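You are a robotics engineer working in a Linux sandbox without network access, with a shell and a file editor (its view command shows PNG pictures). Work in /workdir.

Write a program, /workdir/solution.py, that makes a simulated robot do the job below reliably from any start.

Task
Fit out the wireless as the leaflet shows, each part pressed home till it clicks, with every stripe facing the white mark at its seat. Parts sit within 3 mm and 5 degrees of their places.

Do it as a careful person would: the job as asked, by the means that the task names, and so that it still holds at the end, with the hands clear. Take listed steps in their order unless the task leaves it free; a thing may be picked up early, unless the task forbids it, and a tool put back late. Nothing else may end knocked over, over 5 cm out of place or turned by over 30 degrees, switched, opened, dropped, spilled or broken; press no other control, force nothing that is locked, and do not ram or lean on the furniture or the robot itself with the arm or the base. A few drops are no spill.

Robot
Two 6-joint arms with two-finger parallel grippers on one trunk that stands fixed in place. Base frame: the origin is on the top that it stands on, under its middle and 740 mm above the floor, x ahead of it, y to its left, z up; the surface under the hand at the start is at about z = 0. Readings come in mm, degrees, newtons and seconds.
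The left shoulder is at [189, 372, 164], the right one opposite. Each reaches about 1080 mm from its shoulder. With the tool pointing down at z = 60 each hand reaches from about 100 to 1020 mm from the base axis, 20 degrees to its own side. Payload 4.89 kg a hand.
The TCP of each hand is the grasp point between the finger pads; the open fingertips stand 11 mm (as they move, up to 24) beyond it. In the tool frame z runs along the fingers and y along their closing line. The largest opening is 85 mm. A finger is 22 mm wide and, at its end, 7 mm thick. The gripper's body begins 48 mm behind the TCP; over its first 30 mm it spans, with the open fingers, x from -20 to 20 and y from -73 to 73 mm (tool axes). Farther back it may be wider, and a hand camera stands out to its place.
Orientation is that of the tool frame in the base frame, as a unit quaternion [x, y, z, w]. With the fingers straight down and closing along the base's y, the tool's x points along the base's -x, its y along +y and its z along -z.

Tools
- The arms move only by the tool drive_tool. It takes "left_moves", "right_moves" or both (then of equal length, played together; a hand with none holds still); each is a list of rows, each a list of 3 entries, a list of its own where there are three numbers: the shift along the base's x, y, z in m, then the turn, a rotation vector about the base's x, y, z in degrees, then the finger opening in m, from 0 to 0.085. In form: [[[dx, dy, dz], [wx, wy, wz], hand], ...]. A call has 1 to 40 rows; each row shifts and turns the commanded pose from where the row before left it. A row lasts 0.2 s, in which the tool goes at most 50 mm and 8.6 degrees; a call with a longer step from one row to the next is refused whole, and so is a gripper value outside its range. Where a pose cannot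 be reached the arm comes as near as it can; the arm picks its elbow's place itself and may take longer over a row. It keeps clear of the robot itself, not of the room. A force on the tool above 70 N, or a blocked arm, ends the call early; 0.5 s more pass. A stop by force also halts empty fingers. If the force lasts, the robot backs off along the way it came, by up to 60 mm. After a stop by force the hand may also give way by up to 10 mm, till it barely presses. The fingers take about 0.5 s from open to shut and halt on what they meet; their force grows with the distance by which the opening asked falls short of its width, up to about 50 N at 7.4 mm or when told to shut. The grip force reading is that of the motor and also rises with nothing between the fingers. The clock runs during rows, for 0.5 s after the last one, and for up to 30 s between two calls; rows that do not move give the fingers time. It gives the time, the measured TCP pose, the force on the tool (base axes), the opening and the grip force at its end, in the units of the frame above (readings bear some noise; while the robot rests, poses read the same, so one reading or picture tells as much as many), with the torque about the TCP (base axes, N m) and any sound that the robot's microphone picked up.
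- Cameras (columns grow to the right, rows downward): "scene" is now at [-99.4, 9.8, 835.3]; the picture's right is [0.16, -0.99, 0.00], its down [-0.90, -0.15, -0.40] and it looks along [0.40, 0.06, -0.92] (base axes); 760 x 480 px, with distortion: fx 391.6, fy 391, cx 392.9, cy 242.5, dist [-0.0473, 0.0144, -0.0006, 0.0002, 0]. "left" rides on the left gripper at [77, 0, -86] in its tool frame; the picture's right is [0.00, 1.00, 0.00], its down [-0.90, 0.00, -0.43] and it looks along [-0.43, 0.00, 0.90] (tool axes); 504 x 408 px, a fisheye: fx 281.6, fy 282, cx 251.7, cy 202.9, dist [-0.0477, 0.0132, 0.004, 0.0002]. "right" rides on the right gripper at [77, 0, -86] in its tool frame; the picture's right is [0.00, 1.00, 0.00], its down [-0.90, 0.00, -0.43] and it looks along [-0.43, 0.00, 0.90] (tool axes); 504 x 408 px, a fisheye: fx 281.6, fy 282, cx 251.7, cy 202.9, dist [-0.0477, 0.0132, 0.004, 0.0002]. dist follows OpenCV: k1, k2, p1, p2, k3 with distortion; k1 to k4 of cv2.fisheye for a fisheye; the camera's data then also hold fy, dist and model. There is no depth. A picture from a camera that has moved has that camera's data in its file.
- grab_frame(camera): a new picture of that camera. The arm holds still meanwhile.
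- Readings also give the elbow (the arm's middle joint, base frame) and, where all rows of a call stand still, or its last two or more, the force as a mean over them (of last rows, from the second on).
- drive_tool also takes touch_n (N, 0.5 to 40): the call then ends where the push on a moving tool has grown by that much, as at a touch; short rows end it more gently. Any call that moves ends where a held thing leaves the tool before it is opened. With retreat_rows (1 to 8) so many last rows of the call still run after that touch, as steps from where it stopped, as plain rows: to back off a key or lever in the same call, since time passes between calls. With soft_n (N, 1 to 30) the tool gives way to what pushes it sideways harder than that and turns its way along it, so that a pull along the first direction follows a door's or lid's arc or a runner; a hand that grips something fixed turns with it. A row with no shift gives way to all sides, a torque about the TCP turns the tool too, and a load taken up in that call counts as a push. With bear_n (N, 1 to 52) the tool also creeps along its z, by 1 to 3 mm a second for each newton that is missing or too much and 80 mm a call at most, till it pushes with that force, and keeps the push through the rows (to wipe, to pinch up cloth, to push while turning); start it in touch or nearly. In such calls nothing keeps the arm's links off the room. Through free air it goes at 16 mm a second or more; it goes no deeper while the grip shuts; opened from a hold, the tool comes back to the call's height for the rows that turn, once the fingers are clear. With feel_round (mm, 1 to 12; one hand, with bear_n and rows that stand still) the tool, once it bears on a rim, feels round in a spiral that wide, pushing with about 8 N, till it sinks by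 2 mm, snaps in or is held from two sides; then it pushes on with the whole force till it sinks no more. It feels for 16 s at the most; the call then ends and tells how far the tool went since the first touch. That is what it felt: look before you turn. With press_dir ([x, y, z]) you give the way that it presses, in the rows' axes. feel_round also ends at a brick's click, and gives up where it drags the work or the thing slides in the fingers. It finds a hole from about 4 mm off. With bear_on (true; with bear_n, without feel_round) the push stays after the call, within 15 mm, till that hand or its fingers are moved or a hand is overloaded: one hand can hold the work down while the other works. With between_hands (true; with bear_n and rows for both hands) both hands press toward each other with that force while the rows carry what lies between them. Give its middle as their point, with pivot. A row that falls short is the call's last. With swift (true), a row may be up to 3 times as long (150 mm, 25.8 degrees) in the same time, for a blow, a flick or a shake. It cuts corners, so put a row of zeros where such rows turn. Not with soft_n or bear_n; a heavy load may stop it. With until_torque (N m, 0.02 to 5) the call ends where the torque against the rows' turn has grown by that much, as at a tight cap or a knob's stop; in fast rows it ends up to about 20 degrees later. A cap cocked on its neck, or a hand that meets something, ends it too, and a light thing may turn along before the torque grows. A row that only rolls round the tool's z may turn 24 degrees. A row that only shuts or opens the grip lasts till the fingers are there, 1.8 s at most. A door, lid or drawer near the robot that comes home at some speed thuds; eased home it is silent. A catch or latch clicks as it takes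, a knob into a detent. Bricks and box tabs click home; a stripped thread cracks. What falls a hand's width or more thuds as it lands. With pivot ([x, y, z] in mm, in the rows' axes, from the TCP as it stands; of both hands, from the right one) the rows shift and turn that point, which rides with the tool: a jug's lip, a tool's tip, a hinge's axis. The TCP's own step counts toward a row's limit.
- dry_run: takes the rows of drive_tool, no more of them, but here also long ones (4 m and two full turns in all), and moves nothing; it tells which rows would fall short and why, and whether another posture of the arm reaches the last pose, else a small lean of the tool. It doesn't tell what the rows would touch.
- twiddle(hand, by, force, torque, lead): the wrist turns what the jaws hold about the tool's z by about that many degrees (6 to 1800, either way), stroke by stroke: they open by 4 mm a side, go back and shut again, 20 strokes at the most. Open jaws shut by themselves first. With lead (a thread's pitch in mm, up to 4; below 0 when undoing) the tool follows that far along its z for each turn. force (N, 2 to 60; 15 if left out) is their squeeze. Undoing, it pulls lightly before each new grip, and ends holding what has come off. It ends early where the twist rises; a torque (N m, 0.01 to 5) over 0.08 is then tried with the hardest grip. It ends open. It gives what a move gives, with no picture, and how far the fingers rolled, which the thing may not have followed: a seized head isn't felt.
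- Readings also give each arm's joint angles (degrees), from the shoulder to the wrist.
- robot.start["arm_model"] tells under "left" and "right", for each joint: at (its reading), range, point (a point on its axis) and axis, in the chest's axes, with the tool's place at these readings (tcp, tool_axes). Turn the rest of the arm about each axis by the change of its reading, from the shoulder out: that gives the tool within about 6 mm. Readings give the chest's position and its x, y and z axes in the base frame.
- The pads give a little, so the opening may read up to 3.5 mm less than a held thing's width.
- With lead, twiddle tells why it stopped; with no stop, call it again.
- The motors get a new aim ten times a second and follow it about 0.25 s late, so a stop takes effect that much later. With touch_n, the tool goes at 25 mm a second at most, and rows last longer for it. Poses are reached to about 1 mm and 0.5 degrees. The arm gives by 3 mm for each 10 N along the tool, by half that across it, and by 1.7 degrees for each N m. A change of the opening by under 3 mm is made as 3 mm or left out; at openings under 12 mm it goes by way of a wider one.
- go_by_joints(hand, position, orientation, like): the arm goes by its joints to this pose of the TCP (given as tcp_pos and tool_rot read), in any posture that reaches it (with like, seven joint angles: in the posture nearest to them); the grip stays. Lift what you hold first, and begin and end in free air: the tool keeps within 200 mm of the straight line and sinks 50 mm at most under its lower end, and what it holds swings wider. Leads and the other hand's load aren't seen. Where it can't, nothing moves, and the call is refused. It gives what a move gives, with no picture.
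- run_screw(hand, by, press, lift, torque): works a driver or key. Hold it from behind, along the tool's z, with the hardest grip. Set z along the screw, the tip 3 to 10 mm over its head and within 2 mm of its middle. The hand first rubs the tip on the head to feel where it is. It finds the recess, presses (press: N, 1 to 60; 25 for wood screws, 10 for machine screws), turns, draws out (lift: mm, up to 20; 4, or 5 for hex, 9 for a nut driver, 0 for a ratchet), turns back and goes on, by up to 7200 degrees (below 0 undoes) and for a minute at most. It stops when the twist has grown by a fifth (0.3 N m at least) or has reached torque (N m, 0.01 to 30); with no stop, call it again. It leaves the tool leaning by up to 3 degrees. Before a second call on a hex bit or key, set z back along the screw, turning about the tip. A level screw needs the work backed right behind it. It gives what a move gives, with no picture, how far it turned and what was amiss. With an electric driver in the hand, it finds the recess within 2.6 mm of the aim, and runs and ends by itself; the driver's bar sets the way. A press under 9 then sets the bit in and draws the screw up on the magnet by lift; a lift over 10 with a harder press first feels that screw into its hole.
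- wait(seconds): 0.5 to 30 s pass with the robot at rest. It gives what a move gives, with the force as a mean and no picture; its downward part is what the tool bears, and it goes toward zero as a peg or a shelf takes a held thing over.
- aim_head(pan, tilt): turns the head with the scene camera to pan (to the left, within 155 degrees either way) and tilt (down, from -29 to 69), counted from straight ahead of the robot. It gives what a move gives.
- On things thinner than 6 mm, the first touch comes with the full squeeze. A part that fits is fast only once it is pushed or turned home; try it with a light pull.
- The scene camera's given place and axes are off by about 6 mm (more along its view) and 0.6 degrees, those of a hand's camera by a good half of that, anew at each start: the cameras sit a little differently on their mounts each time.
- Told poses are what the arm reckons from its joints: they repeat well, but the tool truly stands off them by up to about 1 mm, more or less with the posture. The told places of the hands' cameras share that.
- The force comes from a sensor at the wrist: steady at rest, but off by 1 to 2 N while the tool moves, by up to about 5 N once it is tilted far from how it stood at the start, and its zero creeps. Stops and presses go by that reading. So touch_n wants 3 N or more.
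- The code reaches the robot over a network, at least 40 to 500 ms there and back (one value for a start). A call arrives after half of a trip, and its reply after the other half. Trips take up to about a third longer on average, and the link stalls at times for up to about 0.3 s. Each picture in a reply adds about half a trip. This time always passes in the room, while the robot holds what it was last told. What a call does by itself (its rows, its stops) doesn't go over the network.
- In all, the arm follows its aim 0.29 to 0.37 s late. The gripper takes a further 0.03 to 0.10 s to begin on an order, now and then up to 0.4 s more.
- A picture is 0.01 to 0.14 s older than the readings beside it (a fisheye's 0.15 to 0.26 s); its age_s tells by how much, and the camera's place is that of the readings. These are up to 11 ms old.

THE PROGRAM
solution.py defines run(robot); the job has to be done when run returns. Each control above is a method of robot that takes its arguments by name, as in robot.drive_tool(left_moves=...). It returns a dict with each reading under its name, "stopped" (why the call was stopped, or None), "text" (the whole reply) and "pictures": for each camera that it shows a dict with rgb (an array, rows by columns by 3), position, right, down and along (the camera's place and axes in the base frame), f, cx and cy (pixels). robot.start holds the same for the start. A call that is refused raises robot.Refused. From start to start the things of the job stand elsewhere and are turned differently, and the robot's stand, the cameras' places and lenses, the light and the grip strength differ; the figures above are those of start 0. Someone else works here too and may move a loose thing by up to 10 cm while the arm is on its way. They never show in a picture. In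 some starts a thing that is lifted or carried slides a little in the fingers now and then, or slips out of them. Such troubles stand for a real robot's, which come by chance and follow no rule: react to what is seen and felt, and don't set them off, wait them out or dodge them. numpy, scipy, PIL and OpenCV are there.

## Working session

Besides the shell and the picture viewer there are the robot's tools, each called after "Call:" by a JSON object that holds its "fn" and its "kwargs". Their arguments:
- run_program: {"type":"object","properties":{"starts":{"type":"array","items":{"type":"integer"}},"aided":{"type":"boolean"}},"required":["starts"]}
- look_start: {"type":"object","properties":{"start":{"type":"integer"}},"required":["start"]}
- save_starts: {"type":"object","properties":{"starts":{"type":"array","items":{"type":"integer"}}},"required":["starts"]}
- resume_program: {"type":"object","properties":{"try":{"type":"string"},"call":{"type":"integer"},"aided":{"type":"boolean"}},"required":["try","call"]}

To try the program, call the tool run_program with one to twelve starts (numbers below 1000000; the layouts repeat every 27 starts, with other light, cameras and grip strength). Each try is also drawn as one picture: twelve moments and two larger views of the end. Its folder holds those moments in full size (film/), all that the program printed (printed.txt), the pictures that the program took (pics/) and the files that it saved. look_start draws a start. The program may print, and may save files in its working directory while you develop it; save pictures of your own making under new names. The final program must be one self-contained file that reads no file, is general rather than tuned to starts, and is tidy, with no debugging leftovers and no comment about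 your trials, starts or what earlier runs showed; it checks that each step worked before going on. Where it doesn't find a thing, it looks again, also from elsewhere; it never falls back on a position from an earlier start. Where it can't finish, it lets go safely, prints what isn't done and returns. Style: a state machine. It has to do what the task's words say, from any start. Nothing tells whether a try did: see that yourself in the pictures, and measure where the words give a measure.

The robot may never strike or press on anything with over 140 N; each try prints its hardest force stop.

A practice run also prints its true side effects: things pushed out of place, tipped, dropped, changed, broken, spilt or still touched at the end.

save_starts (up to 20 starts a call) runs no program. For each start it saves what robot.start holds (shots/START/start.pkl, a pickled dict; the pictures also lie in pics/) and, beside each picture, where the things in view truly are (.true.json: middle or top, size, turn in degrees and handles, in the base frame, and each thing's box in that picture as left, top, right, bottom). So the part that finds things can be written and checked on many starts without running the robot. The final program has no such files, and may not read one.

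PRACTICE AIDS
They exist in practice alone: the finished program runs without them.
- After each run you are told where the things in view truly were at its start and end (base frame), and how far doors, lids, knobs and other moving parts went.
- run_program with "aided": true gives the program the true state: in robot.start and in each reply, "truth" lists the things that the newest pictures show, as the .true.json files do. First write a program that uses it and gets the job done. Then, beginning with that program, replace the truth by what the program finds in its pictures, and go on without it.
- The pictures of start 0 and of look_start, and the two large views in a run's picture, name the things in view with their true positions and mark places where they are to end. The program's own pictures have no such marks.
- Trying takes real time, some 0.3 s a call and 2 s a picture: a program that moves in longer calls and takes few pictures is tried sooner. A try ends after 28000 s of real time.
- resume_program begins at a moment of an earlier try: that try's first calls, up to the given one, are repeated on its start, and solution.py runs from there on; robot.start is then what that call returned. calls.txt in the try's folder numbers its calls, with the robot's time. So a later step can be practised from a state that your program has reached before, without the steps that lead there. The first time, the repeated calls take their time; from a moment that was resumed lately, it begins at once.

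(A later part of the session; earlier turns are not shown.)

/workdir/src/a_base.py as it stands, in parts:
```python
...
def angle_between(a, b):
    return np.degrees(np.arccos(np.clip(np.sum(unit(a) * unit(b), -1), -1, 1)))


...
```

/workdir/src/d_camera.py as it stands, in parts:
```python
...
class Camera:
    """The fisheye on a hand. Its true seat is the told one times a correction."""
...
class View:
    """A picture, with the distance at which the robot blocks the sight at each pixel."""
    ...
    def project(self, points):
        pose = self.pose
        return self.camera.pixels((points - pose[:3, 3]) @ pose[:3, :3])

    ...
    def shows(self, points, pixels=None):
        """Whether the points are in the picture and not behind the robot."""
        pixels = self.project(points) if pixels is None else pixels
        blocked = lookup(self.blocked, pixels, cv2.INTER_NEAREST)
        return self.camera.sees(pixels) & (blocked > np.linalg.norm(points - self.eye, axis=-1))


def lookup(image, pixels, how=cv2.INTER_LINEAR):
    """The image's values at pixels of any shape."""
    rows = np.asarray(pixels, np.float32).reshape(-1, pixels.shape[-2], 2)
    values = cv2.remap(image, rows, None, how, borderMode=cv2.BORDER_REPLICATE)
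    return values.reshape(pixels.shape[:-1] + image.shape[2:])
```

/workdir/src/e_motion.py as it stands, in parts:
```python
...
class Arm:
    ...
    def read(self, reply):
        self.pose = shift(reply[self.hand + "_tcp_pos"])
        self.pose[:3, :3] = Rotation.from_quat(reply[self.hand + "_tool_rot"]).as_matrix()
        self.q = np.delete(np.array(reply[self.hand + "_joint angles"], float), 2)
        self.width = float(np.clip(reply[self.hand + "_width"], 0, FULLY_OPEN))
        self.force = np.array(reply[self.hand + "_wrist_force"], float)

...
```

Call:
{"fn": "run_program", "kwargs": {"starts": [9,10,11,12,13,14,15,16,17], "aided": true}}

```text
start 9: the program ran to its end; ended at 135 s after 58 calls; force stops 0; side effects: none; picture: runs/012_start9/film.png
truly, at the start (base frame, mm): wireless case middle [391.0, -46.0, 33.0], turned -86.0 degrees; red valve middle [181.0, 228.0, 15.0], turned 94.0 degrees; gold valve middle [427.0, 390.0, 15.0], turned -33.0 degrees; grey valve middle [222.0, 398.0, 18.0], turned 156.0 degrees; clear valve middle [136.0, -102.0, 19.0], turned -105.0 degrees; blue valve middle [438.0, -515.0, 17.0], turned -87.0 degrees; green coil middle [424.0, 280.0, 15.0], turned 116.0 degrees; screening can middle [421.0, 186.0, 22.0], turned -73.0 degrees; orange coil middle [542.0, -306.0, 15.0], turned -55.0 degrees; screening can middle [402.0, -295.0, 22.0], turned 146.0 degrees; fluted knob middle [353.0, 284.0, 9.0], turned -64.0 degrees; fluted knob middle [196.0, -249.0, 9.0], turned 155.0 degrees; tuning dial middle [320.0, -466.0, 11.0], turned -110.0 degrees; wireless leaflet middle [626.0, -21.0, 133.0], turned -91.0 degrees; coffer lid middle [645.0, -475.0, 59.0], turned to -0.0 degrees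 (shut 0.0, open 100.0); short valve rack middle [266.0, -315.0, 11.0], turned -90.0 degrees
truly, at the end (base frame, mm): wireless case middle [391.0, -46.0, 33.0], turned -86.0 degrees; red valve middle [181.0, 228.0, 15.0], turned 94.0 degrees; gold valve middle [427.0, 390.0, 15.0], turned -33.0 degrees; grey valve middle [222.0, 398.0, 18.0], turned 156.0 degrees; clear valve middle [136.0, -102.0, 19.0], turned -105.0 degrees; blue valve middle [438.0, -515.0, 17.0], turned -87.0 degrees; green coil middle [424.0, 280.0, 15.0], turned 116.0 degrees; screening can middle [421.0, 186.0, 22.0], turned -73.0 degrees; orange coil middle [542.0, -306.0, 15.0], turned -55.0 degrees; screening can middle [402.0, -295.0, 22.0], turned 146.0 degrees; fluted knob middle [353.0, 284.0, 9.0], turned -64.0 degrees; fluted knob middle [196.0, -249.0, 9.0], turned 155.0 degrees; tuning dial middle [320.0, -466.0, 11.0], turned -110.0 degrees; long valve rack middle [266.0, 300.0, 11.0], turned -90.0 degrees; short valve rack middle [266.0, -315.0, 11.0], turned -90.0 degrees
truly, parts that move: coffer lid turns from 0 (shut) to 100 (open) degrees: -0 at the start, -0 to -0 on the way, -0 at the end
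options 204 0.316766274
survey 7 left 107.0 0.6123677869999999
parts 12
cpu 2.336838511

start 10: the program ran to its end; ended at 130 s after 57 calls; force stops 0; side effects: none; picture: runs/012_start10/film.png
truly, at the start (base frame, mm): wireless case middle [336.0, 35.0, 33.0], turned -90.0 degrees; red valve middle [378.0, 346.0, 15.0], turned 103.0 degrees; gold valve middle [188.0, 300.0, 15.0], turned 46.0 degrees; grey valve middle [168.0, 244.0, 18.0], turned 107.0 degrees; clear valve middle [450.0, -178.0, 19.0], turned -83.0 degrees; blue valve middle [198.0, -132.0, 17.0], turned -179.0 degrees; green coil middle [488.0, 298.0, 15.0], turned 99.0 degrees; screening can middle [377.0, 262.0, 22.0], turned 29.0 degrees; orange coil middle [506.0, -298.0, 15.0], turned -151.0 degrees; screening can middle [343.0, -186.0, 22.0], turned -178.0 degrees; fluted knob middle [499.0, 355.0, 9.0], turned 107.0 degrees; fluted knob middle [376.0, -285.0, 9.0], turned 77.0 degrees; tuning dial middle [153.0, -272.0, 11.0], turned -7.0 degrees; wireless leaflet middle [630.0, 30.0, 133.0], turned -90.0 degrees; coffer lid middle [645.0, -425.0, 59.0], turned to -0.0 degrees (shut 0.0, open 100.0); spares coffer middle [646.0, -425.0, 28.0], turned -84.0 degrees
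truly, at the end (base frame, mm): wireless case middle [336.0, 35.0, 33.0], turned -90.0 degrees; red valve middle [378.0, 346.0, 15.0], turned 103.0 degrees; gold valve middle [188.0, 300.0, 15.0], turned 46.0 degrees; grey valve middle [168.0, 244.0, 18.0], turned 107.0 degrees; clear valve middle [450.0, -178.0, 19.0], turned -83.0 degrees; blue valve middle [198.0, -132.0, 17.0], turned -179.0 degrees; green coil middle [488.0, 298.0, 15.0], turned 99.0 degrees; screening can middle [377.0, 262.0, 22.0], turned 29.0 degrees; orange coil middle [506.0, -298.0, 15.0], turned -151.0 degrees; screening can middle [343.0, -186.0, 22.0], turned -178.0 degrees; fluted knob middle [499.0, 355.0, 9.0], turned 107.0 degrees; fluted knob middle [376.0, -285.0, 9.0], turned 77.0 degrees; tuning dial middle [153.0, -272.0, 11.0], turned -7.0 degrees; short valve rack middle [266.0, -265.0, 11.0], turned -90.0 degrees; long valve rack middle [277.0, 371.0, 11.0], turned -86.0 degrees; wireless leaflet middle [630.0, 30.0, 133.0], turned -90.0 degrees
truly, parts that move: coffer lid turns from 0 (shut) to 100 (open) degrees: -0 at the start, -0 to -0 on the way, -0 at the end
options 232 0.34453728899999997
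survey 7 left 121.0 0.5956484950000001
parts 12
cpu 2.903334249

start 11: the program ran to its end; ended at 136 s after 59 calls; force stops 0; side effects: none; picture: runs/012_start11/film.png
truly, at the start (base frame, mm): wireless case middle [342.0, -163.0, 33.0], turned -86.0 degrees; red valve middle [183.0, -130.0, 15.0], turned -16.0 degrees; gold valve middle [239.0, 325.0, 15.0], turned 110.0 degrees; grey valve middle [179.0, 149.0, 18.0], turned -166.0 degrees; clear valve middle [59.0, -208.0, 19.0], turned 175.0 degrees; blue valve middle [434.0, -577.0, 17.0], turned -108.0 degrees; green coil middle [82.0, 249.0, 15.0], turned 96.0 degrees; screening can middle [468.0, 236.0, 22.0], turned 22.0 degrees; orange coil middle [410.0, -431.0, 15.0], turned -139.0 degrees; screening can middle [257.0, -616.0, 22.0], turned 144.0 degrees; fluted knob middle [368.0, 103.0, 9.0], turned 11.0 degrees; fluted knob middle [104.0, -304.0, 9.0], turned 101.0 degrees; tuning dial middle [346.0, -658.0, 11.0], turned -17.0 degrees; wireless leaflet middle [633.0, -178.0, 133.0], turned -90.0 degrees; short valve rack middle [266.0, -465.0, 11.0], turned -90.0 degrees; coffer lid middle [646.0, -625.0, 59.0], turned to -0.0 degrees (shut 0.0, open 100.0)
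truly, at the end (base frame, mm): wireless case middle [342.0, -163.0, 33.0], turned -86.0 degrees; red valve middle [183.0, -130.0, 15.0], turned -16.0 degrees; gold valve middle [239.0, 325.0, 15.0], turned 110.0 degrees; grey valve middle [179.0, 149.0, 18.0], turned -166.0 degrees; clear valve middle [59.0, -208.0, 19.0], turned 175.0 degrees; blue valve middle [434.0, -577.0, 17.0], turned -108.0 degrees; green coil middle [82.0, 249.0, 15.0], turned 96.0 degrees; screening can middle [468.0, 236.0, 22.0], turned 22.0 degrees; orange coil middle [410.0, -431.0, 15.0], turned -139.0 degrees; screening can middle [257.0, -616.0, 22.0], turned 144.0 degrees; fluted knob middle [368.0, 103.0, 9.0], turned 11.0 degrees; fluted knob middle [104.0, -304.0, 9.0], turned 101.0 degrees; tuning dial middle [346.0, -658.0, 11.0], turned -17.0 degrees; long valve rack middle [266.0, 150.0, 11.0], turned -90.0 degrees; short valve rack middle [266.0, -465.0, 11.0], turned -90.0 degrees; wireless leaflet middle [633.0, -178.0, 133.0], turned -90.0 degrees
truly, parts that move: coffer lid turns from 0 (shut) to 100 (open) degrees: -0 at the start, -0 to -0 on the way, -0 at the end
options 251 0.346879578
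survey 7 left 91.0 0.6192007740000001
parts 12
cpu 3.2413637179999997

start 12: the program ran to its end; ended at 144 s after 58 calls; force stops 0; side effects: none; picture: runs/012_start12/film.png
truly, at the start (base frame, mm): wireless case middle [320.0, 20.0, 33.0], turned -88.0 degrees; red valve middle [176.0, 42.0, 15.0], turned 103.0 degrees; gold valve middle [185.0, 331.0, 15.0], turned -33.0 degrees; grey valve middle [170.0, 107.0, 18.0], turned -43.0 degrees; clear valve middle [453.0, -254.0, 19.0], turned -140.0 degrees; blue valve middle [356.0, -400.0, 17.0], turned 27.0 degrees; green coil middle [318.0, 536.0, 15.0], turned -131.0 degrees; screening can middle [360.0, 259.0, 22.0], turned -53.0 degrees; orange coil middle [478.0, 13.0, 15.0], turned 120.0 degrees; screening can middle [362.0, -315.0, 22.0], turned -59.0 degrees; fluted knob middle [452.0, 396.0, 9.0], turned 129.0 degrees; fluted knob middle [127.0, -171.0, 9.0], turned -99.0 degrees; tuning dial middle [534.0, -430.0, 11.0], turned 6.0 degrees; wireless leaflet middle [625.0, 35.0, 133.0], turned -90.0 degrees; coffer lid middle [645.0, -425.0, 59.0], turned to -0.0 degrees (shut 0.0, open 100.0); spares coffer middle [646.0, -425.0, 28.0], turned -84.0 degrees
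truly, at the end (base frame, mm): wireless case middle [320.0, 20.0, 33.0], turned -88.0 degrees; red valve middle [176.0, 42.0, 15.0], turned 103.0 degrees; gold valve middle [185.0, 331.0, 15.0], turned -33.0 degrees; grey valve middle [170.0, 107.0, 18.0], turned -43.0 degrees; clear valve middle [453.0, -254.0, 19.0], turned -140.0 degrees; green coil middle [318.0, 536.0, 15.0], turned -131.0 degrees; screening can middle [360.0, 259.0, 22.0], turned -53.0 degrees; orange coil middle [478.0, 13.0, 15.0], turned 120.0 degrees; screening can middle [362.0, -315.0, 22.0], turned -59.0 degrees; fluted knob middle [452.0, 396.0, 9.0], turned 129.0 degrees; fluted knob middle [127.0, -171.0, 9.0], turned -99.0 degrees; tuning dial middle [534.0, -430.0, 11.0], turned 6.0 degrees; short valve rack middle [266.0, -265.0, 11.0], turned -90.0 degrees; long valve rack middle [266.0, 350.0, 11.0], turned -90.0 degrees
truly, parts that move: coffer lid turns from 0 (shut) to 100 (open) degrees: -0 at the start, -0 to -0 on the way, -0 at the end
options 204 0.25437679599999996
survey 7 left 110.0 0.5083323040000001
parts 12
cpu 2.853605574

start 13: the program ran to its end; ended at 152 s after 59 calls; force stops 0; side effects: none; picture: runs/012_start13/film.png
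truly, at the start (base frame, mm): wireless case middle [336.0, -65.0, 33.0], turned -90.0 degrees; red valve middle [392.0, 320.0, 15.0], turned -157.0 degrees; gold valve middle [165.0, 34.0, 15.0], turned -117.0 degrees; grey valve middle [454.0, 266.0, 18.0], turned 58.0 degrees; clear valve middle [495.0, -494.0, 19.0], turned 154.0 degrees; blue valve middle [248.0, -519.0, 17.0], turned 91.0 degrees; green coil middle [342.0, 199.0, 15.0], turned -76.0 degrees; screening can middle [407.0, 148.0, 22.0], turned 96.0 degrees; orange coil middle [347.0, -546.0, 15.0], turned 163.0 degrees; screening can middle [150.0, -122.0, 22.0], turned 86.0 degrees; fluted knob middle [474.0, 57.0, 9.0], turned 155.0 degrees; fluted knob middle [445.0, -300.0, 9.0], turned 103.0 degrees; tuning dial middle [380.0, -307.0, 11.0], turned -157.0 degrees; coffer lid middle [645.0, -525.0, 59.0], turned to -0.0 degrees (shut 0.0, open 100.0); wireless leaflet middle [630.0, -48.0, 133.0], turned -91.0 degrees; spares coffer middle [646.0, -525.0, 28.0], turned -84.0 degrees
truly, at the end (base frame, mm): wireless case middle [336.0, -65.0, 33.0], turned -90.0 degrees; red valve middle [392.0, 320.0, 15.0], turned -157.0 degrees; gold valve middle [165.0, 34.0, 15.0], turned -117.0 degrees; grey valve middle [454.0, 266.0, 18.0], turned 58.0 degrees; clear valve middle [495.0, -494.0, 19.0], turned 154.0 degrees; blue valve middle [248.0, -519.0, 17.0], turned 91.0 degrees; green coil middle [342.0, 199.0, 15.0], turned -76.0 degrees; screening can middle [407.0, 148.0, 22.0], turned 96.0 degrees; orange coil middle [347.0, -546.0, 15.0], turned 163.0 degrees; screening can middle [150.0, -122.0, 22.0], turned 86.0 degrees; fluted knob middle [474.0, 57.0, 9.0], turned 155.0 degrees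; fluted knob middle [445.0, -300.0, 9.0], turned 103.0 degrees; tuning dial middle [380.0, -307.0, 11.0], turned -157.0 degrees; long valve rack middle [266.0, 250.0, 11.0], turned -90.0 degrees; wireless leaflet middle [630.0, -48.0, 133.0], turned -91.0 degrees; short valve rack middle [266.0, -365.0, 11.0], turned -90.0 degrees
truly, parts that move: coffer lid turns from 0 (shut) to 100 (open) degrees: -0 at the start, -0 to -0 on the way, -0 at the end
options 204 0.29219521300000006
survey 7 left 124.0 0.575987958
parts 12
cpu 3.4645216789999997

start 14: the program ran to its end; ended at 146 s after 57 calls; force stops 0; side effects: none; picture: runs/012_start14/film.png
truly, at the start (base frame, mm): wireless case middle [336.0, 135.0, 33.0], turned -90.0 degrees; red valve middle [186.0, 504.0, 15.0], turned -43.0 degrees; gold valve middle [184.0, 346.0, 15.0], turned -69.0 degrees; grey valve middle [183.0, 282.0, 18.0], turned 169.0 degrees; clear valve middle [315.0, -350.0, 19.0], turned 43.0 degrees; blue valve middle [467.0, -9.0, 17.0], turned 158.0 degrees; green coil middle [272.0, 602.0, 15.0], turned -142.0 degrees; screening can middle [356.0, 496.0, 22.0], turned 168.0 degrees; orange coil middle [359.0, -232.0, 15.0], turned -164.0 degrees; screening can middle [396.0, -132.0, 22.0], turned 128.0 degrees; fluted knob middle [419.0, 583.0, 9.0], turned -63.0 degrees; fluted knob middle [496.0, -213.0, 9.0], turned -6.0 degrees; tuning dial middle [150.0, -273.0, 11.0], turned -7.0 degrees; wireless leaflet middle [625.0, 135.0, 133.0], turned -90.0 degrees; stall preserve middle [491.0, 1026.0, 53.0], turned -91.0 degrees; stall preserve middle [479.0, 1108.0, 53.0], turned -103.0 degrees
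truly, at the end (base frame, mm): wireless case middle [336.0, 135.0, 33.0], turned -90.0 degrees; red valve middle [186.0, 504.0, 15.0], turned -43.0 degrees; gold valve middle [184.0, 346.0, 15.0], turned -69.0 degrees; grey valve middle [183.0, 282.0, 18.0], turned 169.0 degrees; clear valve middle [315.0, -350.0, 19.0], turned 43.0 degrees; blue valve middle [467.0, -9.0, 17.0], turned 158.0 degrees; green coil middle [272.0, 602.0, 15.0], turned -142.0 degrees; screening can middle [356.0, 496.0, 22.0], turned 168.0 degrees; orange coil middle [359.0, -232.0, 15.0], turned -164.0 degrees; screening can middle [396.0, -132.0, 22.0], turned 128.0 degrees; fluted knob middle [419.0, 583.0, 9.0], turned -63.0 degrees; fluted knob middle [496.0, -213.0, 9.0], turned -6.0 degrees; tuning dial middle [150.0, -273.0, 11.0], turned -7.0 degrees; short valve rack middle [266.0, -165.0, 11.0], turned -90.0 degrees; long valve rack middle [266.0, 450.0, 11.0], turned -90.0 degrees; wireless leaflet middle [625.0, 135.0, 133.0], turned -90.0 degrees
truly, parts that move: coffer lid turns from 0 (shut) to 100 (open) degrees: -0 at the start, -0 to -0 on the way, -0 at the end
options 324 0.400005818
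survey 7 left 95.0 0.699388922
parts 12
cpu 2.4467786699999996

start 15: the program ran to its end; ended at 148 s after 59 calls; force stops 0; side effects: none; picture: runs/012_start15/film.png
truly, at the start (base frame, mm): wireless case middle [336.0, -165.0, 33.0], turned -90.0 degrees; red valve middle [337.0, 258.0, 15.0], turned -169.0 degrees; gold valve middle [342.0, 134.0, 15.0], turned -14.0 degrees; grey valve middle [117.0, 287.0, 18.0], turned -171.0 degrees; clear valve middle [307.0, -620.0, 19.0], turned 45.0 degrees; blue valve middle [167.0, -518.0, 17.0], turned -95.0 degrees; green coil middle [116.0, 197.0, 15.0], turned 167.0 degrees; screening can middle [444.0, 126.0, 22.0], turned 73.0 degrees; orange coil middle [158.0, -220.0, 15.0], turned 120.0 degrees; screening can middle [510.0, -432.0, 22.0], turned -162.0 degrees; fluted knob middle [449.0, 40.0, 9.0], turned -56.0 degrees; fluted knob middle [428.0, -398.0, 9.0], turned -153.0 degrees; tuning dial middle [508.0, -529.0, 11.0], turned -123.0 degrees; wireless leaflet middle [614.0, -160.0, 133.0], turned -95.0 degrees; short valve rack middle [265.0, -463.0, 11.0], turned -97.0 degrees; coffer lid middle [646.0, -625.0, 59.0], turned to -0.0 degrees (shut 0.0, open 100.0)
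truly, at the end (base frame, mm): wireless case middle [336.0, -165.0, 33.0], turned -90.0 degrees; red valve middle [337.0, 258.0, 15.0], turned -169.0 degrees; gold valve middle [342.0, 134.0, 15.0], turned -14.0 degrees; grey valve middle [117.0, 287.0, 18.0], turned -171.0 degrees; clear valve middle [307.0, -620.0, 19.0], turned 45.0 degrees; blue valve middle [167.0, -518.0, 17.0], turned -95.0 degrees; green coil middle [116.0, 197.0, 15.0], turned 167.0 degrees; screening can middle [444.0, 126.0, 22.0], turned 73.0 degrees; orange coil middle [158.0, -220.0, 15.0], turned 120.0 degrees; screening can middle [510.0, -432.0, 22.0], turned -162.0 degrees; fluted knob middle [449.0, 40.0, 9.0], turned -56.0 degrees; fluted knob middle [428.0, -398.0, 9.0], turned -153.0 degrees; tuning dial middle [508.0, -529.0, 11.0], turned -123.0 degrees; long valve rack middle [177.0, 138.0, 11.0], turned -84.0 degrees; short valve rack middle [265.0, -463.0, 11.0], turned -97.0 degrees; wireless leaflet middle [614.0, -160.0, 133.0], turned -95.0 degrees
truly, parts that move: coffer lid turns from 0 (shut) to 100 (open) degrees: -0 at the start, -0 to -0 on the way, -0 at the end
options 232 0.346925111
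survey 7 left 97.0 0.6300552010000001
parts 12
cpu 3.0215102309999997

start 16: the program ran to its end; ended at 138 s after 59 calls; force stops 0; side effects: none; picture: runs/012_start16/film.png
truly, at the start (base frame, mm): wireless case middle [286.0, -115.0, 33.0], turned -90.0 degrees; red valve middle [277.0, 369.0, 15.0], turned 100.0 degrees; gold valve middle [149.0, 60.0, 15.0], turned -75.0 degrees; grey valve middle [11.0, 194.0, 18.0], turned 156.0 degrees; clear valve middle [452.0, -514.0, 19.0], turned 113.0 degrees; blue valve middle [256.0, -585.0, 17.0], turned -104.0 degrees; green coil middle [437.0, -36.0, 15.0], turned 60.0 degrees; screening can middle [50.0, 266.0, 22.0], turned -13.0 degrees; orange coil middle [331.0, -445.0, 15.0], turned 113.0 degrees; screening can middle [405.0, -339.0, 22.0], turned 52.0 degrees; fluted knob middle [393.0, 223.0, 9.0], turned -15.0 degrees; fluted knob middle [348.0, -630.0, 9.0], turned 148.0 degrees; tuning dial middle [58.0, -177.0, 11.0], turned -126.0 degrees; wireless leaflet middle [575.0, -115.0, 133.0], turned -90.0 degrees; coffer lid middle [595.0, -575.0, 59.0], turned to -0.0 degrees (shut 0.0, open 100.0); spares coffer middle [596.0, -575.0, 28.0], turned -84.0 degrees
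truly, at the end (base frame, mm): wireless case middle [286.0, -115.0, 33.0], turned -90.0 degrees; red valve middle [277.0, 369.0, 15.0], turned 100.0 degrees; gold valve middle [149.0, 60.0, 15.0], turned -75.0 degrees; grey valve middle [11.0, 194.0, 18.0], turned 156.0 degrees; clear valve middle [452.0, -514.0, 19.0], turned 113.0 degrees; blue valve middle [256.0, -585.0, 17.0], turned -104.0 degrees; green coil middle [437.0, -36.0, 15.0], turned 60.0 degrees; screening can middle [50.0, 266.0, 22.0], turned -13.0 degrees; orange coil middle [331.0, -445.0, 15.0], turned 113.0 degrees; screening can middle [405.0, -339.0, 22.0], turned 52.0 degrees; fluted knob middle [393.0, 223.0, 9.0], turned -15.0 degrees; fluted knob middle [348.0, -630.0, 9.0], turned 148.0 degrees; tuning dial middle [58.0, -177.0, 11.0], turned -126.0 degrees; long valve rack middle [216.0, 200.0, 11.0], turned -90.0 degrees; wireless leaflet middle [575.0, -115.0, 133.0], turned -90.0 degrees
truly, parts that move: coffer lid turns from 0 (shut) to 100 (open) degrees: -0 at the start, -0 to -0 on the way, -0 at the end
options 324 0.41049198899999995
survey 7 left 109.0 0.7096342109999999
parts 12
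cpu 3.242265739

start 17: the program ran to its end; ended at 154 s after 61 calls; force stops 0; side effects: none; picture: runs/012_start17/film.png
truly, at the start (base frame, mm): wireless case middle [336.0, -65.0, 33.0], turned -90.0 degrees; red valve middle [130.0, 17.0, 15.0], turned -104.0 degrees; gold valve middle [491.0, 96.0, 15.0], turned 36.0 degrees; grey valve middle [442.0, 281.0, 18.0], turned -84.0 degrees; clear valve middle [467.0, -489.0, 19.0], turned -105.0 degrees; blue valve middle [498.0, -56.0, 17.0], turned 21.0 degrees; green coil middle [141.0, -48.0, 16.0], turned 25.0 degrees; screening can middle [133.0, 156.0, 22.0], turned -118.0 degrees; orange coil middle [505.0, -368.0, 15.0], turned 162.0 degrees; screening can middle [377.0, -295.0, 22.0], turned 31.0 degrees; fluted knob middle [397.0, 181.0, 9.0], turned -97.0 degrees; fluted knob middle [214.0, -486.0, 9.0], turned 10.0 degrees; tuning dial middle [106.0, -246.0, 11.0], turned 155.0 degrees; wireless leaflet middle [625.0, -65.0, 133.0], turned -90.0 degrees; short valve rack middle [266.0, -365.0, 11.0], turned -90.0 degrees; coffer lid middle [645.0, -525.0, 59.0], turned to -0.0 degrees (shut 0.0, open 100.0)
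truly, at the end (base frame, mm): wireless case middle [336.0, -65.0, 33.0], turned -90.0 degrees; red valve middle [130.0, 17.0, 15.0], turned -104.0 degrees; gold valve middle [491.0, 96.0, 15.0], turned 36.0 degrees; grey valve middle [442.0, 281.0, 18.0], turned -84.0 degrees; clear valve middle [467.0, -489.0, 19.0], turned -105.0 degrees; blue valve middle [498.0, -56.0, 17.0], turned 21.0 degrees; green coil middle [141.0, -48.0, 16.0], turned 25.0 degrees; screening can middle [133.0, 156.0, 22.0], turned -118.0 degrees; orange coil middle [505.0, -368.0, 15.0], turned 162.0 degrees; screening can middle [377.0, -295.0, 22.0], turned 31.0 degrees; fluted knob middle [397.0, 181.0, 9.0], turned -97.0 degrees; fluted knob middle [214.0, -486.0, 9.0], turned 10.0 degrees; tuning dial middle [106.0, -246.0, 11.0], turned 155.0 degrees; long valve rack middle [266.0, 250.0, 11.0], turned -90.0 degrees; wireless leaflet middle [625.0, -65.0, 133.0], turned -90.0 degrees
truly, parts that move: coffer lid turns from 0 (shut) to 100 (open) degrees: -0 at the start, -0 to -0 on the way, -0 at the end
options 204 0.35030112299999994
survey 7 left 103.0 0.6464861639999999
parts 12
cpu 3.5223431650000006
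```

Call:
{"fn": "run_program", "kwargs": {"starts": [18,19,20,21,22,23,24,25,26], "aided": true}}

```text
start 18: the program ran to its end; ended at 145 s after 60 calls; force stops 0; side effects: none; picture: runs/013_start18/film.png
truly, at the start (base frame, mm): wireless case middle [261.0, -31.0, 33.0], turned 9.0 degrees; red valve middle [444.0, 117.0, 15.0], turned -138.0 degrees; gold valve middle [414.0, 367.0, 15.0], turned 143.0 degrees; grey valve middle [463.0, 226.0, 18.0], turned 28.0 degrees; clear valve middle [338.0, -197.0, 19.0], turned 28.0 degrees; blue valve middle [477.0, -472.0, 17.0], turned -169.0 degrees; green coil middle [115.0, 151.0, 15.0], turned 8.0 degrees; screening can middle [376.0, 229.0, 22.0], turned 179.0 degrees; orange coil middle [136.0, -238.0, 15.0], turned -141.0 degrees; screening can middle [456.0, -243.0, 22.0], turned -111.0 degrees; fluted knob middle [454.0, 291.0, 9.0], turned -35.0 degrees; fluted knob middle [409.0, -369.0, 9.0], turned -28.0 degrees; tuning dial middle [548.0, -304.0, 11.0], turned 46.0 degrees; wireless leaflet middle [618.0, 38.0, 133.0], turned -94.0 degrees; coffer lid middle [645.0, -475.0, 59.0], turned to -0.0 degrees (shut 0.0, open 100.0); long valve rack middle [266.0, 300.0, 11.0], turned -90.0 degrees
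truly, at the end (base frame, mm): wireless case middle [261.0, -31.0, 33.0], turned 9.0 degrees; red valve middle [444.0, 117.0, 15.0], turned -138.0 degrees; gold valve middle [414.0, 367.0, 15.0], turned 143.0 degrees; grey valve middle [463.0, 226.0, 18.0], turned 28.0 degrees; clear valve middle [338.0, -197.0, 19.0], turned 28.0 degrees; blue valve middle [477.0, -472.0, 17.0], turned -169.0 degrees; green coil middle [115.0, 151.0, 15.0], turned 8.0 degrees; screening can middle [376.0, 229.0, 22.0], turned 179.0 degrees; orange coil middle [136.0, -238.0, 15.0], turned -141.0 degrees; screening can middle [456.0, -243.0, 22.0], turned -111.0 degrees; fluted knob middle [454.0, 291.0, 9.0], turned -35.0 degrees; fluted knob middle [409.0, -369.0, 9.0], turned -28.0 degrees; tuning dial middle [548.0, -304.0, 11.0], turned 46.0 degrees; long valve rack middle [266.0, 300.0, 11.0], turned -90.0 degrees; wireless leaflet middle [618.0, 38.0, 133.0], turned -94.0 degrees; short valve rack middle [266.0, -315.0, 11.0], turned -90.0 degrees
truly, parts that move: coffer lid turns from 0 (shut) to 100 (open) degrees: -0 at the start, -0 to -0 on the way, -0 at the end
options 204 0.339657047
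survey 7 left 109.0 0.630130115
parts 12
cpu 3.930303319

start 19: the program ran to its end; ended at 159 s after 60 calls; force stops 0; side effects: none; picture: runs/013_start19/film.png
truly, at the start (base frame, mm): wireless case middle [336.0, -65.0, 33.0], turned -90.0 degrees; red valve middle [469.0, 29.0, 15.0], turned -45.0 degrees; gold valve middle [174.0, -95.0, 15.0], turned 141.0 degrees; grey valve middle [188.0, 167.0, 18.0], turned 74.0 degrees; clear valve middle [285.0, -499.0, 19.0], turned 0.0 degrees; blue valve middle [473.0, -158.0, 17.0], turned -147.0 degrees; green coil middle [465.0, 195.0, 15.0], turned 7.0 degrees; screening can middle [359.0, 164.0, 22.0], turned -30.0 degrees; orange coil middle [160.0, -253.0, 15.0], turned -118.0 degrees; screening can middle [474.0, -54.0, 22.0], turned -9.0 degrees; fluted knob middle [407.0, 356.0, 9.0], turned 154.0 degrees; fluted knob middle [102.0, -96.0, 9.0], turned 150.0 degrees; tuning dial middle [446.0, -274.0, 11.0], turned -40.0 degrees; wireless leaflet middle [629.0, -58.0, 133.0], turned -91.0 degrees; coffer lid middle [645.0, -525.0, 59.0], turned to -0.0 degrees (shut 0.0, open 100.0); spares coffer middle [646.0, -525.0, 28.0], turned -84.0 degrees
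truly, at the end (base frame, mm): wireless case middle [336.0, -65.0, 33.0], turned -90.0 degrees; red valve middle [469.0, 29.0, 15.0], turned -45.0 degrees; gold valve middle [174.0, -95.0, 15.0], turned 141.0 degrees; grey valve middle [188.0, 167.0, 18.0], turned 74.0 degrees; clear valve middle [285.0, -499.0, 19.0], turned 0.0 degrees; blue valve middle [473.0, -158.0, 17.0], turned -147.0 degrees; green coil middle [465.0, 195.0, 15.0], turned 7.0 degrees; screening can middle [359.0, 164.0, 22.0], turned -30.0 degrees; orange coil middle [160.0, -253.0, 15.0], turned -118.0 degrees; screening can middle [474.0, -54.0, 22.0], turned -9.0 degrees; fluted knob middle [407.0, 356.0, 9.0], turned 154.0 degrees; fluted knob middle [102.0, -96.0, 9.0], turned 150.0 degrees; tuning dial middle [446.0, -274.0, 11.0], turned -40.0 degrees; long valve rack middle [266.0, 250.0, 11.0], turned -90.0 degrees; wireless leaflet middle [629.0, -58.0, 133.0], turned -91.0 degrees; stall preserve middle [491.0, 826.0, 53.0], turned -91.0 degrees
truly, parts that move: coffer lid turns from 0 (shut) to 100 (open) degrees: -0 at the start, -0 to -0 on the way, -0 at the end
options 204 0.31876753999999996
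survey 7 left 108.0 0.592678724
parts 12
cpu 3.230332545

start 20: the program ran to its end; ended at 154 s after 62 calls; force stops 0; side effects: none; picture: runs/013_start20/film.png
truly, at the start (base frame, mm): wireless case middle [347.0, -155.0, 33.0], turned -87.0 degrees; red valve middle [160.0, 272.0, 15.0], turned -72.0 degrees; gold valve middle [173.0, -35.0, 15.0], turned -125.0 degrees; grey valve middle [182.0, 144.0, 18.0], turned 143.0 degrees; clear valve middle [382.0, -553.0, 19.0], turned 17.0 degrees; blue valve middle [324.0, -378.0, 17.0], turned 19.0 degrees; green coil middle [185.0, -226.0, 15.0], turned -150.0 degrees; screening can middle [205.0, 321.0, 22.0], turned -40.0 degrees; orange coil middle [499.0, -458.0, 15.0], turned -38.0 degrees; screening can middle [419.0, -453.0, 22.0], turned 65.0 degrees; fluted knob middle [176.0, 65.0, 9.0], turned -110.0 degrees; fluted knob middle [212.0, -622.0, 9.0], turned 128.0 degrees; tuning dial middle [416.0, -375.0, 11.0], turned -177.0 degrees; wireless leaflet middle [579.0, -128.0, 133.0], turned -86.0 degrees; coffer lid middle [646.0, -625.0, 59.0], turned to -0.0 degrees (shut 0.0, open 100.0); spares coffer middle [646.0, -625.0, 28.0], turned -84.0 degrees
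truly, at the end (base frame, mm): wireless case middle [347.0, -155.0, 33.0], turned -87.0 degrees; red valve middle [160.0, 272.0, 15.0], turned -72.0 degrees; gold valve middle [173.0, -35.0, 15.0], turned -125.0 degrees; grey valve middle [182.0, 144.0, 18.0], turned 143.0 degrees; clear valve middle [382.0, -553.0, 19.0], turned 17.0 degrees; blue valve middle [324.0, -378.0, 17.0], turned 19.0 degrees; green coil middle [185.0, -226.0, 15.0], turned -150.0 degrees; screening can middle [205.0, 321.0, 22.0], turned -40.0 degrees; orange coil middle [499.0, -458.0, 15.0], turned -38.0 degrees; screening can middle [419.0, -453.0, 22.0], turned 65.0 degrees; fluted knob middle [176.0, 65.0, 9.0], turned -110.0 degrees; fluted knob middle [212.0, -622.0, 9.0], turned 128.0 degrees; tuning dial middle [416.0, -375.0, 11.0], turned -177.0 degrees; long valve rack middle [266.0, 150.0, 11.0], turned -90.0 degrees
truly, parts that move: coffer lid turns from 0 (shut) to 100 (open) degrees: -0 at the start, -0 to -0 on the way, -0 at the end
options 280 0.368794767
survey 8 left 76.0 0.676892043
parts 12
cpu 3.9482829369999997

start 21: the program ran to its end; ended at 166 s after 60 calls; force stops 0; side effects: none; picture: runs/013_start21/film.png
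truly, at the start (base frame, mm): wireless case middle [346.0, -28.0, 33.0], turned 88.0 degrees; red valve middle [330.0, 407.0, 15.0], turned 11.0 degrees; gold valve middle [441.0, 238.0, 15.0], turned -98.0 degrees; grey valve middle [199.0, 390.0, 18.0], turned -157.0 degrees; clear valve middle [371.0, -285.0, 19.0], turned 173.0 degrees; blue valve middle [190.0, -75.0, 17.0], turned 164.0 degrees; green coil middle [482.0, 111.0, 15.0], turned 170.0 degrees; screening can middle [134.0, 138.0, 22.0], turned 0.0 degrees; orange coil middle [125.0, -183.0, 15.0], turned -119.0 degrees; screening can middle [495.0, -282.0, 22.0], turned 128.0 degrees; fluted knob middle [419.0, 320.0, 9.0], turned 153.0 degrees; fluted knob middle [490.0, -56.0, 9.0], turned -58.0 degrees; tuning dial middle [401.0, -467.0, 11.0], turned -29.0 degrees; coffer lid middle [645.0, -475.0, 59.0], turned to -0.0 degrees (shut 0.0, open 100.0); wireless leaflet middle [630.0, -8.0, 133.0], turned -90.0 degrees; spares coffer middle [646.0, -475.0, 28.0], turned -84.0 degrees
truly, at the end (base frame, mm): wireless case middle [355.0, 1.0, 33.0], turned 88.0 degrees; red valve middle [330.0, 407.0, 15.0], turned 11.0 degrees; gold valve middle [441.0, 238.0, 15.0], turned -98.0 degrees; grey valve middle [199.0, 390.0, 18.0], turned -157.0 degrees; clear valve middle [371.0, -285.0, 19.0], turned 173.0 degrees; blue valve middle [190.0, -75.0, 17.0], turned 164.0 degrees; green coil middle [482.0, 111.0, 16.0], turned 170.0 degrees; screening can middle [134.0, 138.0, 22.0], turned 0.0 degrees; orange coil middle [125.0, -183.0, 15.0], turned -119.0 degrees; screening can middle [495.0, -282.0, 22.0], turned 128.0 degrees; fluted knob middle [419.0, 320.0, 9.0], turned 153.0 degrees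; fluted knob middle [490.0, -56.0, 9.0], turned -58.0 degrees; long valve rack middle [266.0, 300.0, 11.0], turned -90.0 degrees; wireless leaflet middle [630.0, -8.0, 133.0], turned -90.0 degrees; short valve rack middle [266.0, -315.0, 11.0], turned -90.0 degrees; coffer lid middle [645.0, -475.0, 59.0], turned to -0.0 degrees (shut 0.0, open 100.0)
truly, parts that move: coffer lid turns from 0 (shut) to 100 (open) degrees: -0 at the start, -0 to -0 on the way, -0 at the end
options 204 0.271122383
survey 7 left 113.0 0.5655869899999999
parts 12
cpu 3.005431524

start 22: the program ran to its end; ended at 137 s after 59 calls; force stops 0; side effects: none; picture: runs/013_start22/film.png
truly, at the start (base frame, mm): wireless case middle [316.0, 80.0, 33.0], turned -175.0 degrees; red valve middle [486.0, 280.0, 15.0], turned 43.0 degrees; gold valve middle [247.0, 526.0, 15.0], turned -160.0 degrees; grey valve middle [344.0, 273.0, 18.0], turned -6.0 degrees; clear valve middle [451.0, -179.0, 19.0], turned 147.0 degrees; blue valve middle [259.0, -397.0, 17.0], turned -57.0 degrees; green coil middle [428.0, 310.0, 15.0], turned 179.0 degrees; screening can middle [81.0, 156.0, 22.0], turned 123.0 degrees; orange coil middle [374.0, -225.0, 15.0], turned 49.0 degrees; screening can middle [308.0, -87.0, 22.0], turned -146.0 degrees; fluted knob middle [355.0, 357.0, 9.0], turned 96.0 degrees; fluted knob middle [369.0, -306.0, 9.0], turned 7.0 degrees; tuning dial middle [493.0, -293.0, 11.0], turned 0.0 degrees; wireless leaflet middle [625.0, 35.0, 133.0], turned -90.0 degrees; coffer lid middle [645.0, -425.0, 59.0], turned to -0.0 degrees (shut 0.0, open 100.0); spares coffer middle [646.0, -425.0, 28.0], turned -84.0 degrees
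truly, at the end (base frame, mm): wireless case middle [316.0, 80.0, 33.0], turned -175.0 degrees; red valve middle [486.0, 280.0, 15.0], turned 43.0 degrees; gold valve middle [247.0, 526.0, 15.0], turned -160.0 degrees; grey valve middle [344.0, 273.0, 18.0], turned -6.0 degrees; clear valve middle [451.0, -179.0, 19.0], turned 147.0 degrees; blue valve middle [259.0, -397.0, 17.0], turned -57.0 degrees; green coil middle [428.0, 310.0, 15.0], turned 179.0 degrees; screening can middle [81.0, 156.0, 22.0], turned 123.0 degrees; orange coil middle [374.0, -225.0, 15.0], turned 49.0 degrees; screening can middle [308.0, -87.0, 22.0], turned -146.0 degrees; fluted knob middle [355.0, 357.0, 9.0], turned 96.0 degrees; fluted knob middle [369.0, -306.0, 9.0], turned 7.0 degrees; tuning dial middle [493.0, -293.0, 11.0], turned 0.0 degrees; long valve rack middle [266.0, 350.0, 11.0], turned -90.0 degrees; short valve rack middle [266.0, -265.0, 11.0], turned -90.0 degrees; wireless leaflet middle [625.0, 35.0, 133.0], turned -90.0 degrees
truly, parts that move: coffer lid turns from 0 (shut) to 100 (open) degrees: -0 at the start, -0 to -0 on the way, -0 at the end
options 204 0.22465317400000007
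survey 7 left 104.0 0.520906115
parts 12
cpu 2.533900685

start 23: the program ran to its end; ended at 141 s after 58 calls; force stops 0; side effects: none; picture: runs/013_start23/film.png
truly, at the start (base frame, mm): wireless case middle [254.0, 33.0, 33.0], turned -180.0 degrees; red valve middle [461.0, 174.0, 15.0], turned -73.0 degrees; gold valve middle [217.0, 397.0, 15.0], turned 28.0 degrees; grey valve middle [337.0, 394.0, 18.0], turned 14.0 degrees; clear valve middle [138.0, -212.0, 19.0], turned 29.0 degrees; blue valve middle [240.0, -160.0, 17.0], turned 73.0 degrees; green coil middle [206.0, 225.0, 15.0], turned 75.0 degrees; screening can middle [437.0, 388.0, 22.0], turned 179.0 degrees; orange coil middle [481.0, -278.0, 15.0], turned 97.0 degrees; screening can middle [367.0, -222.0, 22.0], turned 0.0 degrees; fluted knob middle [557.0, 243.0, 9.0], turned -110.0 degrees; fluted knob middle [471.0, -120.0, 9.0], turned 82.0 degrees; tuning dial middle [451.0, -210.0, 11.0], turned -92.0 degrees; wireless leaflet middle [625.0, -15.0, 133.0], turned -90.0 degrees; long valve rack middle [309.0, 283.0, 11.0], turned -72.0 degrees; coffer lid middle [645.0, -475.0, 59.0], turned to -0.0 degrees (shut 0.0, open 100.0)
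truly, at the end (base frame, mm): wireless case middle [254.0, 33.0, 33.0], turned -180.0 degrees; red valve middle [461.0, 174.0, 15.0], turned -73.0 degrees; gold valve middle [217.0, 397.0, 15.0], turned 28.0 degrees; grey valve middle [337.0, 394.0, 18.0], turned 14.0 degrees; clear valve middle [138.0, -212.0, 19.0], turned 29.0 degrees; blue valve middle [240.0, -160.0, 17.0], turned 73.0 degrees; green coil middle [206.0, 225.0, 15.0], turned 75.0 degrees; screening can middle [437.0, 388.0, 22.0], turned 179.0 degrees; orange coil middle [481.0, -278.0, 15.0], turned 97.0 degrees; screening can middle [367.0, -222.0, 22.0], turned 0.0 degrees; fluted knob middle [557.0, 243.0, 9.0], turned -110.0 degrees; fluted knob middle [471.0, -120.0, 9.0], turned 82.0 degrees; tuning dial middle [451.0, -210.0, 11.0], turned -92.0 degrees; long valve rack middle [309.0, 283.0, 11.0], turned -72.0 degrees; wireless leaflet middle [625.0, -15.0, 133.0], turned -90.0 degrees; short valve rack middle [266.0, -315.0, 11.0], turned -90.0 degrees
truly, parts that move: coffer lid turns from 0 (shut) to 100 (open) degrees: -0 at the start, -0 to -0 on the way, -0 at the end
options 204 0.3231327500000001
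survey 7 left 118.0 0.625516491
parts 12
cpu 2.412886931

start 24: the program ran to its end; ended at 131 s after 57 calls; force stops 0; side effects: none; picture: runs/013_start24/film.png
truly, at the start (base frame, mm): wireless case middle [212.0, -59.0, 33.0], turned -89.0 degrees; red valve middle [262.0, 345.0, 15.0], turned 149.0 degrees; gold valve middle [204.0, 201.0, 19.0], turned 160.0 degrees; grey valve middle [235.0, 275.0, 18.0], turned 107.0 degrees; clear valve middle [280.0, -513.0, 19.0], turned -46.0 degrees; blue valve middle [376.0, -535.0, 17.0], turned 11.0 degrees; green coil middle [463.0, -19.0, 15.0], turned -63.0 degrees; screening can middle [482.0, 331.0, 22.0], turned -68.0 degrees; orange coil middle [442.0, -205.0, 15.0], turned -87.0 degrees; screening can middle [399.0, -302.0, 22.0], turned -13.0 degrees; fluted knob middle [487.0, 184.0, 9.0], turned -91.0 degrees; fluted knob middle [359.0, -172.0, 9.0], turned 72.0 degrees; tuning dial middle [433.0, -126.0, 11.0], turned -95.0 degrees; coffer lid middle [645.0, -525.0, 59.0], turned to -0.0 degrees (shut 0.0, open 100.0); wireless leaflet middle [625.0, -65.0, 133.0], turned -90.0 degrees; spares coffer middle [646.0, -525.0, 28.0], turned -84.0 degrees
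truly, at the end (base frame, mm): wireless case middle [212.0, -59.0, 33.0], turned -89.0 degrees; red valve middle [262.0, 345.0, 15.0], turned 149.0 degrees; gold valve middle [204.0, 201.0, 19.0], turned 160.0 degrees; grey valve middle [235.0, 275.0, 18.0], turned 107.0 degrees; clear valve middle [280.0, -513.0, 19.0], turned -46.0 degrees; blue valve middle [376.0, -535.0, 17.0], turned 11.0 degrees; green coil middle [463.0, -19.0, 15.0], turned -63.0 degrees; screening can middle [482.0, 331.0, 22.0], turned -68.0 degrees; orange coil middle [442.0, -205.0, 15.0], turned -87.0 degrees; screening can middle [399.0, -302.0, 22.0], turned -13.0 degrees; fluted knob middle [487.0, 184.0, 9.0], turned -91.0 degrees; fluted knob middle [359.0, -172.0, 9.0], turned 72.0 degrees; tuning dial middle [433.0, -126.0, 11.0], turned -95.0 degrees; long valve rack middle [300.0, 281.0, 11.0], turned -105.0 degrees; wireless leaflet middle [625.0, -65.0, 133.0], turned -90.0 degrees; short valve rack middle [266.0, -365.0, 11.0], turned -90.0 degrees
truly, parts that move: coffer lid turns from 0 (shut) to 100 (open) degrees: -0 at the start, -0 to -0 on the way, -0 at the end
options 232 0.32806835200000006
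survey 7 left 122.0 0.610722354
parts 12
cpu 2.3611565

start 25: the program ran to its end; ended at 137 s after 59 calls; force stops 0; side effects: none; picture: runs/013_start25/film.png
truly, at the start (base frame, mm): wireless case middle [331.0, 64.0, 33.0], turned -90.0 degrees; red valve middle [310.0, 461.0, 15.0], turned -149.0 degrees; gold valve middle [187.0, 48.0, 15.0], turned -21.0 degrees; grey valve middle [244.0, 401.0, 18.0], turned -48.0 degrees; clear valve middle [464.0, -178.0, 19.0], turned 171.0 degrees; blue valve middle [404.0, -396.0, 17.0], turned -123.0 degrees; green coil middle [149.0, 190.0, 15.0], turned -30.0 degrees; screening can middle [353.0, 374.0, 22.0], turned 148.0 degrees; orange coil middle [479.0, 11.0, 15.0], turned -161.0 degrees; fluted knob middle [362.0, 497.0, 9.0], turned -5.0 degrees; fluted knob middle [566.0, -179.0, 9.0], turned 152.0 degrees; tuning dial middle [364.0, -218.0, 11.0], turned -54.0 degrees; coffer lid middle [645.0, -375.0, 59.0], turned to -0.0 degrees (shut 0.0, open 100.0); wireless leaflet middle [625.0, 85.0, 133.0], turned -90.0 degrees; spares coffer middle [646.0, -375.0, 28.0], turned -84.0 degrees; short valve rack middle [266.0, -215.0, 11.0], turned -90.0 degrees
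truly, at the end (base frame, mm): wireless case middle [331.0, 64.0, 33.0], turned -90.0 degrees; red valve middle [310.0, 461.0, 15.0], turned -149.0 degrees; gold valve middle [187.0, 48.0, 15.0], turned -21.0 degrees; grey valve middle [244.0, 401.0, 18.0], turned -48.0 degrees; clear valve middle [464.0, -178.0, 19.0], turned 171.0 degrees; blue valve middle [404.0, -396.0, 17.0], turned -123.0 degrees; green coil middle [149.0, 190.0, 15.0], turned -30.0 degrees; screening can middle [353.0, 374.0, 22.0], turned 148.0 degrees; orange coil middle [479.0, 11.0, 15.0], turned -161.0 degrees; screening can middle [76.0, -278.0, 22.0], turned -136.0 degrees; fluted knob middle [362.0, 497.0, 9.0], turned -5.0 degrees; fluted knob middle [566.0, -179.0, 9.0], turned 152.0 degrees; tuning dial middle [364.0, -218.0, 11.0], turned -54.0 degrees; long valve rack middle [229.0, 490.0, 11.0], turned -118.0 degrees; short valve rack middle [266.0, -215.0, 11.0], turned -90.0 degrees; coffer lid middle [645.0, -375.0, 59.0], turned to -0.0 degrees (shut 0.0, open 100.0)
truly, parts that move: coffer lid turns from 0 (shut) to 100 (open) degrees: -0 at the start, -0 to -0 on the way, -0 at the end
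options 232 0.354428634
survey 7 left 119.0 0.616734629
parts 12
cpu 3.0180035839999997

start 26: the program ran to its end; ended at 134 s after 59 calls; force stops 0; side effects: none; picture: runs/013_start26/film.png
truly, at the start (base frame, mm): wireless case middle [344.0, -156.0, 33.0], turned -93.0 degrees; red valve middle [171.0, -110.0, 15.0], turned 3.0 degrees; gold valve middle [364.0, 84.0, 15.0], turned 176.0 degrees; grey valve middle [86.0, 204.0, 18.0], turned 58.0 degrees; clear valve middle [353.0, -379.0, 19.0], turned 62.0 degrees; blue valve middle [213.0, -348.0, 17.0], turned 132.0 degrees; green coil middle [346.0, 222.0, 15.0], turned 148.0 degrees; screening can middle [461.0, 217.0, 22.0], turned -110.0 degrees; orange coil middle [453.0, -471.0, 15.0], turned -36.0 degrees; screening can middle [227.0, -645.0, 22.0], turned 168.0 degrees; fluted knob middle [450.0, 93.0, 9.0], turned 169.0 degrees; fluted knob middle [175.0, -254.0, 9.0], turned -72.0 degrees; tuning dial middle [434.0, -566.0, 11.0], turned 119.0 degrees; wireless leaflet middle [602.0, -113.0, 133.0], turned -95.0 degrees; short valve rack middle [259.0, -453.0, 11.0], turned -93.0 degrees; coffer lid middle [646.0, -625.0, 59.0], turned to -0.0 degrees (shut 0.0, open 100.0)
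truly, at the end (base frame, mm): wireless case middle [344.0, -156.0, 33.0], turned -93.0 degrees; red valve middle [171.0, -110.0, 15.0], turned 3.0 degrees; gold valve middle [364.0, 84.0, 15.0], turned 176.0 degrees; grey valve middle [86.0, 204.0, 18.0], turned 58.0 degrees; clear valve middle [353.0, -379.0, 19.0], turned 62.0 degrees; blue valve middle [213.0, -348.0, 17.0], turned 132.0 degrees; green coil middle [346.0, 222.0, 15.0], turned 148.0 degrees; screening can middle [461.0, 217.0, 22.0], turned -110.0 degrees; orange coil middle [453.0, -471.0, 15.0], turned -36.0 degrees; screening can middle [227.0, -645.0, 22.0], turned 168.0 degrees; fluted knob middle [450.0, 93.0, 9.0], turned 169.0 degrees; fluted knob middle [175.0, -254.0, 9.0], turned -72.0 degrees; tuning dial middle [434.0, -566.0, 11.0], turned 119.0 degrees; long valve rack middle [163.0, 137.0, 11.0], turned -103.0 degrees; short valve rack middle [259.0, -453.0, 11.0], turned -93.0 degrees; wireless leaflet middle [602.0, -113.0, 133.0], turned -95.0 degrees
truly, parts that move: coffer lid turns from 0 (shut) to 100 (open) degrees: -0 at the start, -0 to -0 on the way, -0 at the end
options 256 0.37427756700000003
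survey 7 left 119.0 0.646358495
parts 12
cpu 3.538142699
```

```bash
cd /workdir && ls runs | tail -20 && du -sh runs && df -h . | tail -1
```

```text
011_start7
011_start8
012_start10
012_start11
012_start12
012_start13
012_start14
012_start15
012_start16
012_start17
012_start9
013_start18
013_start19
013_start20
013_start21
013_start22
013_start23
013_start24
013_start25
013_start26
954M	runs
/dev/vda        252G  2.4G   79G   3% /
```

```bash
cd /workdir && cat > dev/ds.py <<'EOF'
import glob,pickle,sys,time,numpy as np,cv2
from PIL import Image
_src=''.join(open(p).read() for p in sorted(glob.glob('/workdir/src/*.py')))
open('/tmp/cur_solution.py','w').write(_src)
exec(compile(_src,'/tmp/cur_solution.py','exec'))
def load(start):
    d=pickle.load(open(glob.glob(f'/workdir/runs/01[123]_start{start}/log.pkl')[0],'rb'))
    cams={}; views=[]
    for v in d['views']:
        if v['hand'] not in cams: cams[v['hand']]=Camera(v['picture'],v['tool'])
        w=View(cams[v['hand']],v['picture'],v['balls'].astype(float)); w.tag=v['tag']; w.hand=v['hand']; w.truth=v['truth']; views.append(w)
    return views,d['truth']
def save(img,name='a'): Image.fromarray(np.clip(img,0,255).astype(np.uint8)).save(f'/workdir/v/{name}.png')
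def tile(ims,cols):
    h=max(i.shape[0] for i in ims); w=max(i.shape[1] for i in ims); rows=(len(ims)+cols-1)//cols
    o=np.zeros((rows*h,cols*w,3),np.uint8)
    for k,i in enumerate(ims):
        i=np.clip(i,0,255); i=i if i.ndim==3 else np.repeat(i[...,None],3,2)
        o[k//cols*h:k//cols*h+i.shape[0],k%cols*w:k%cols*w+i.shape[1]]=i
    return o
def label(im,t,c=(0,255,0)):
    im=np.ascontiguousarray(np.clip(im,0,255).astype(np.uint8)); cv2.putText(im,str(t),(2,11),0,.4,c,1); return im
EOF
cat > /tmp/t/m1.py <<'EOF'
exec(open('/workdir/dev/ds.py').read())
ims=[]
for st in map(int,sys.argv[1:]):
    views,T=load(st)
    P=np.stack(np.meshgrid(np.arange(800,-100,-2.5),np.arange(900,-900,-2.5),[15.],indexing='ij'),-1)[:,:,0]
    acc=0;W=1e-6
    for v in views:
        if v.tag!='survey': continue
        px=v.project(P); w=v.shows(P,px)*(np.cos(np.radians(angle_between(v.eye-P,Z)))**12)
        acc=acc+lookup(v.rgb,px)*w[...,None]; W=W+w
    ims.append(label(acc/W[...,None],st))
save(tile(ims,3))
EOF
python3 /tmp/t/m1.py 0 1 2 3 4 5 6 7 8 9 10 11
```

```text
(no output)
```

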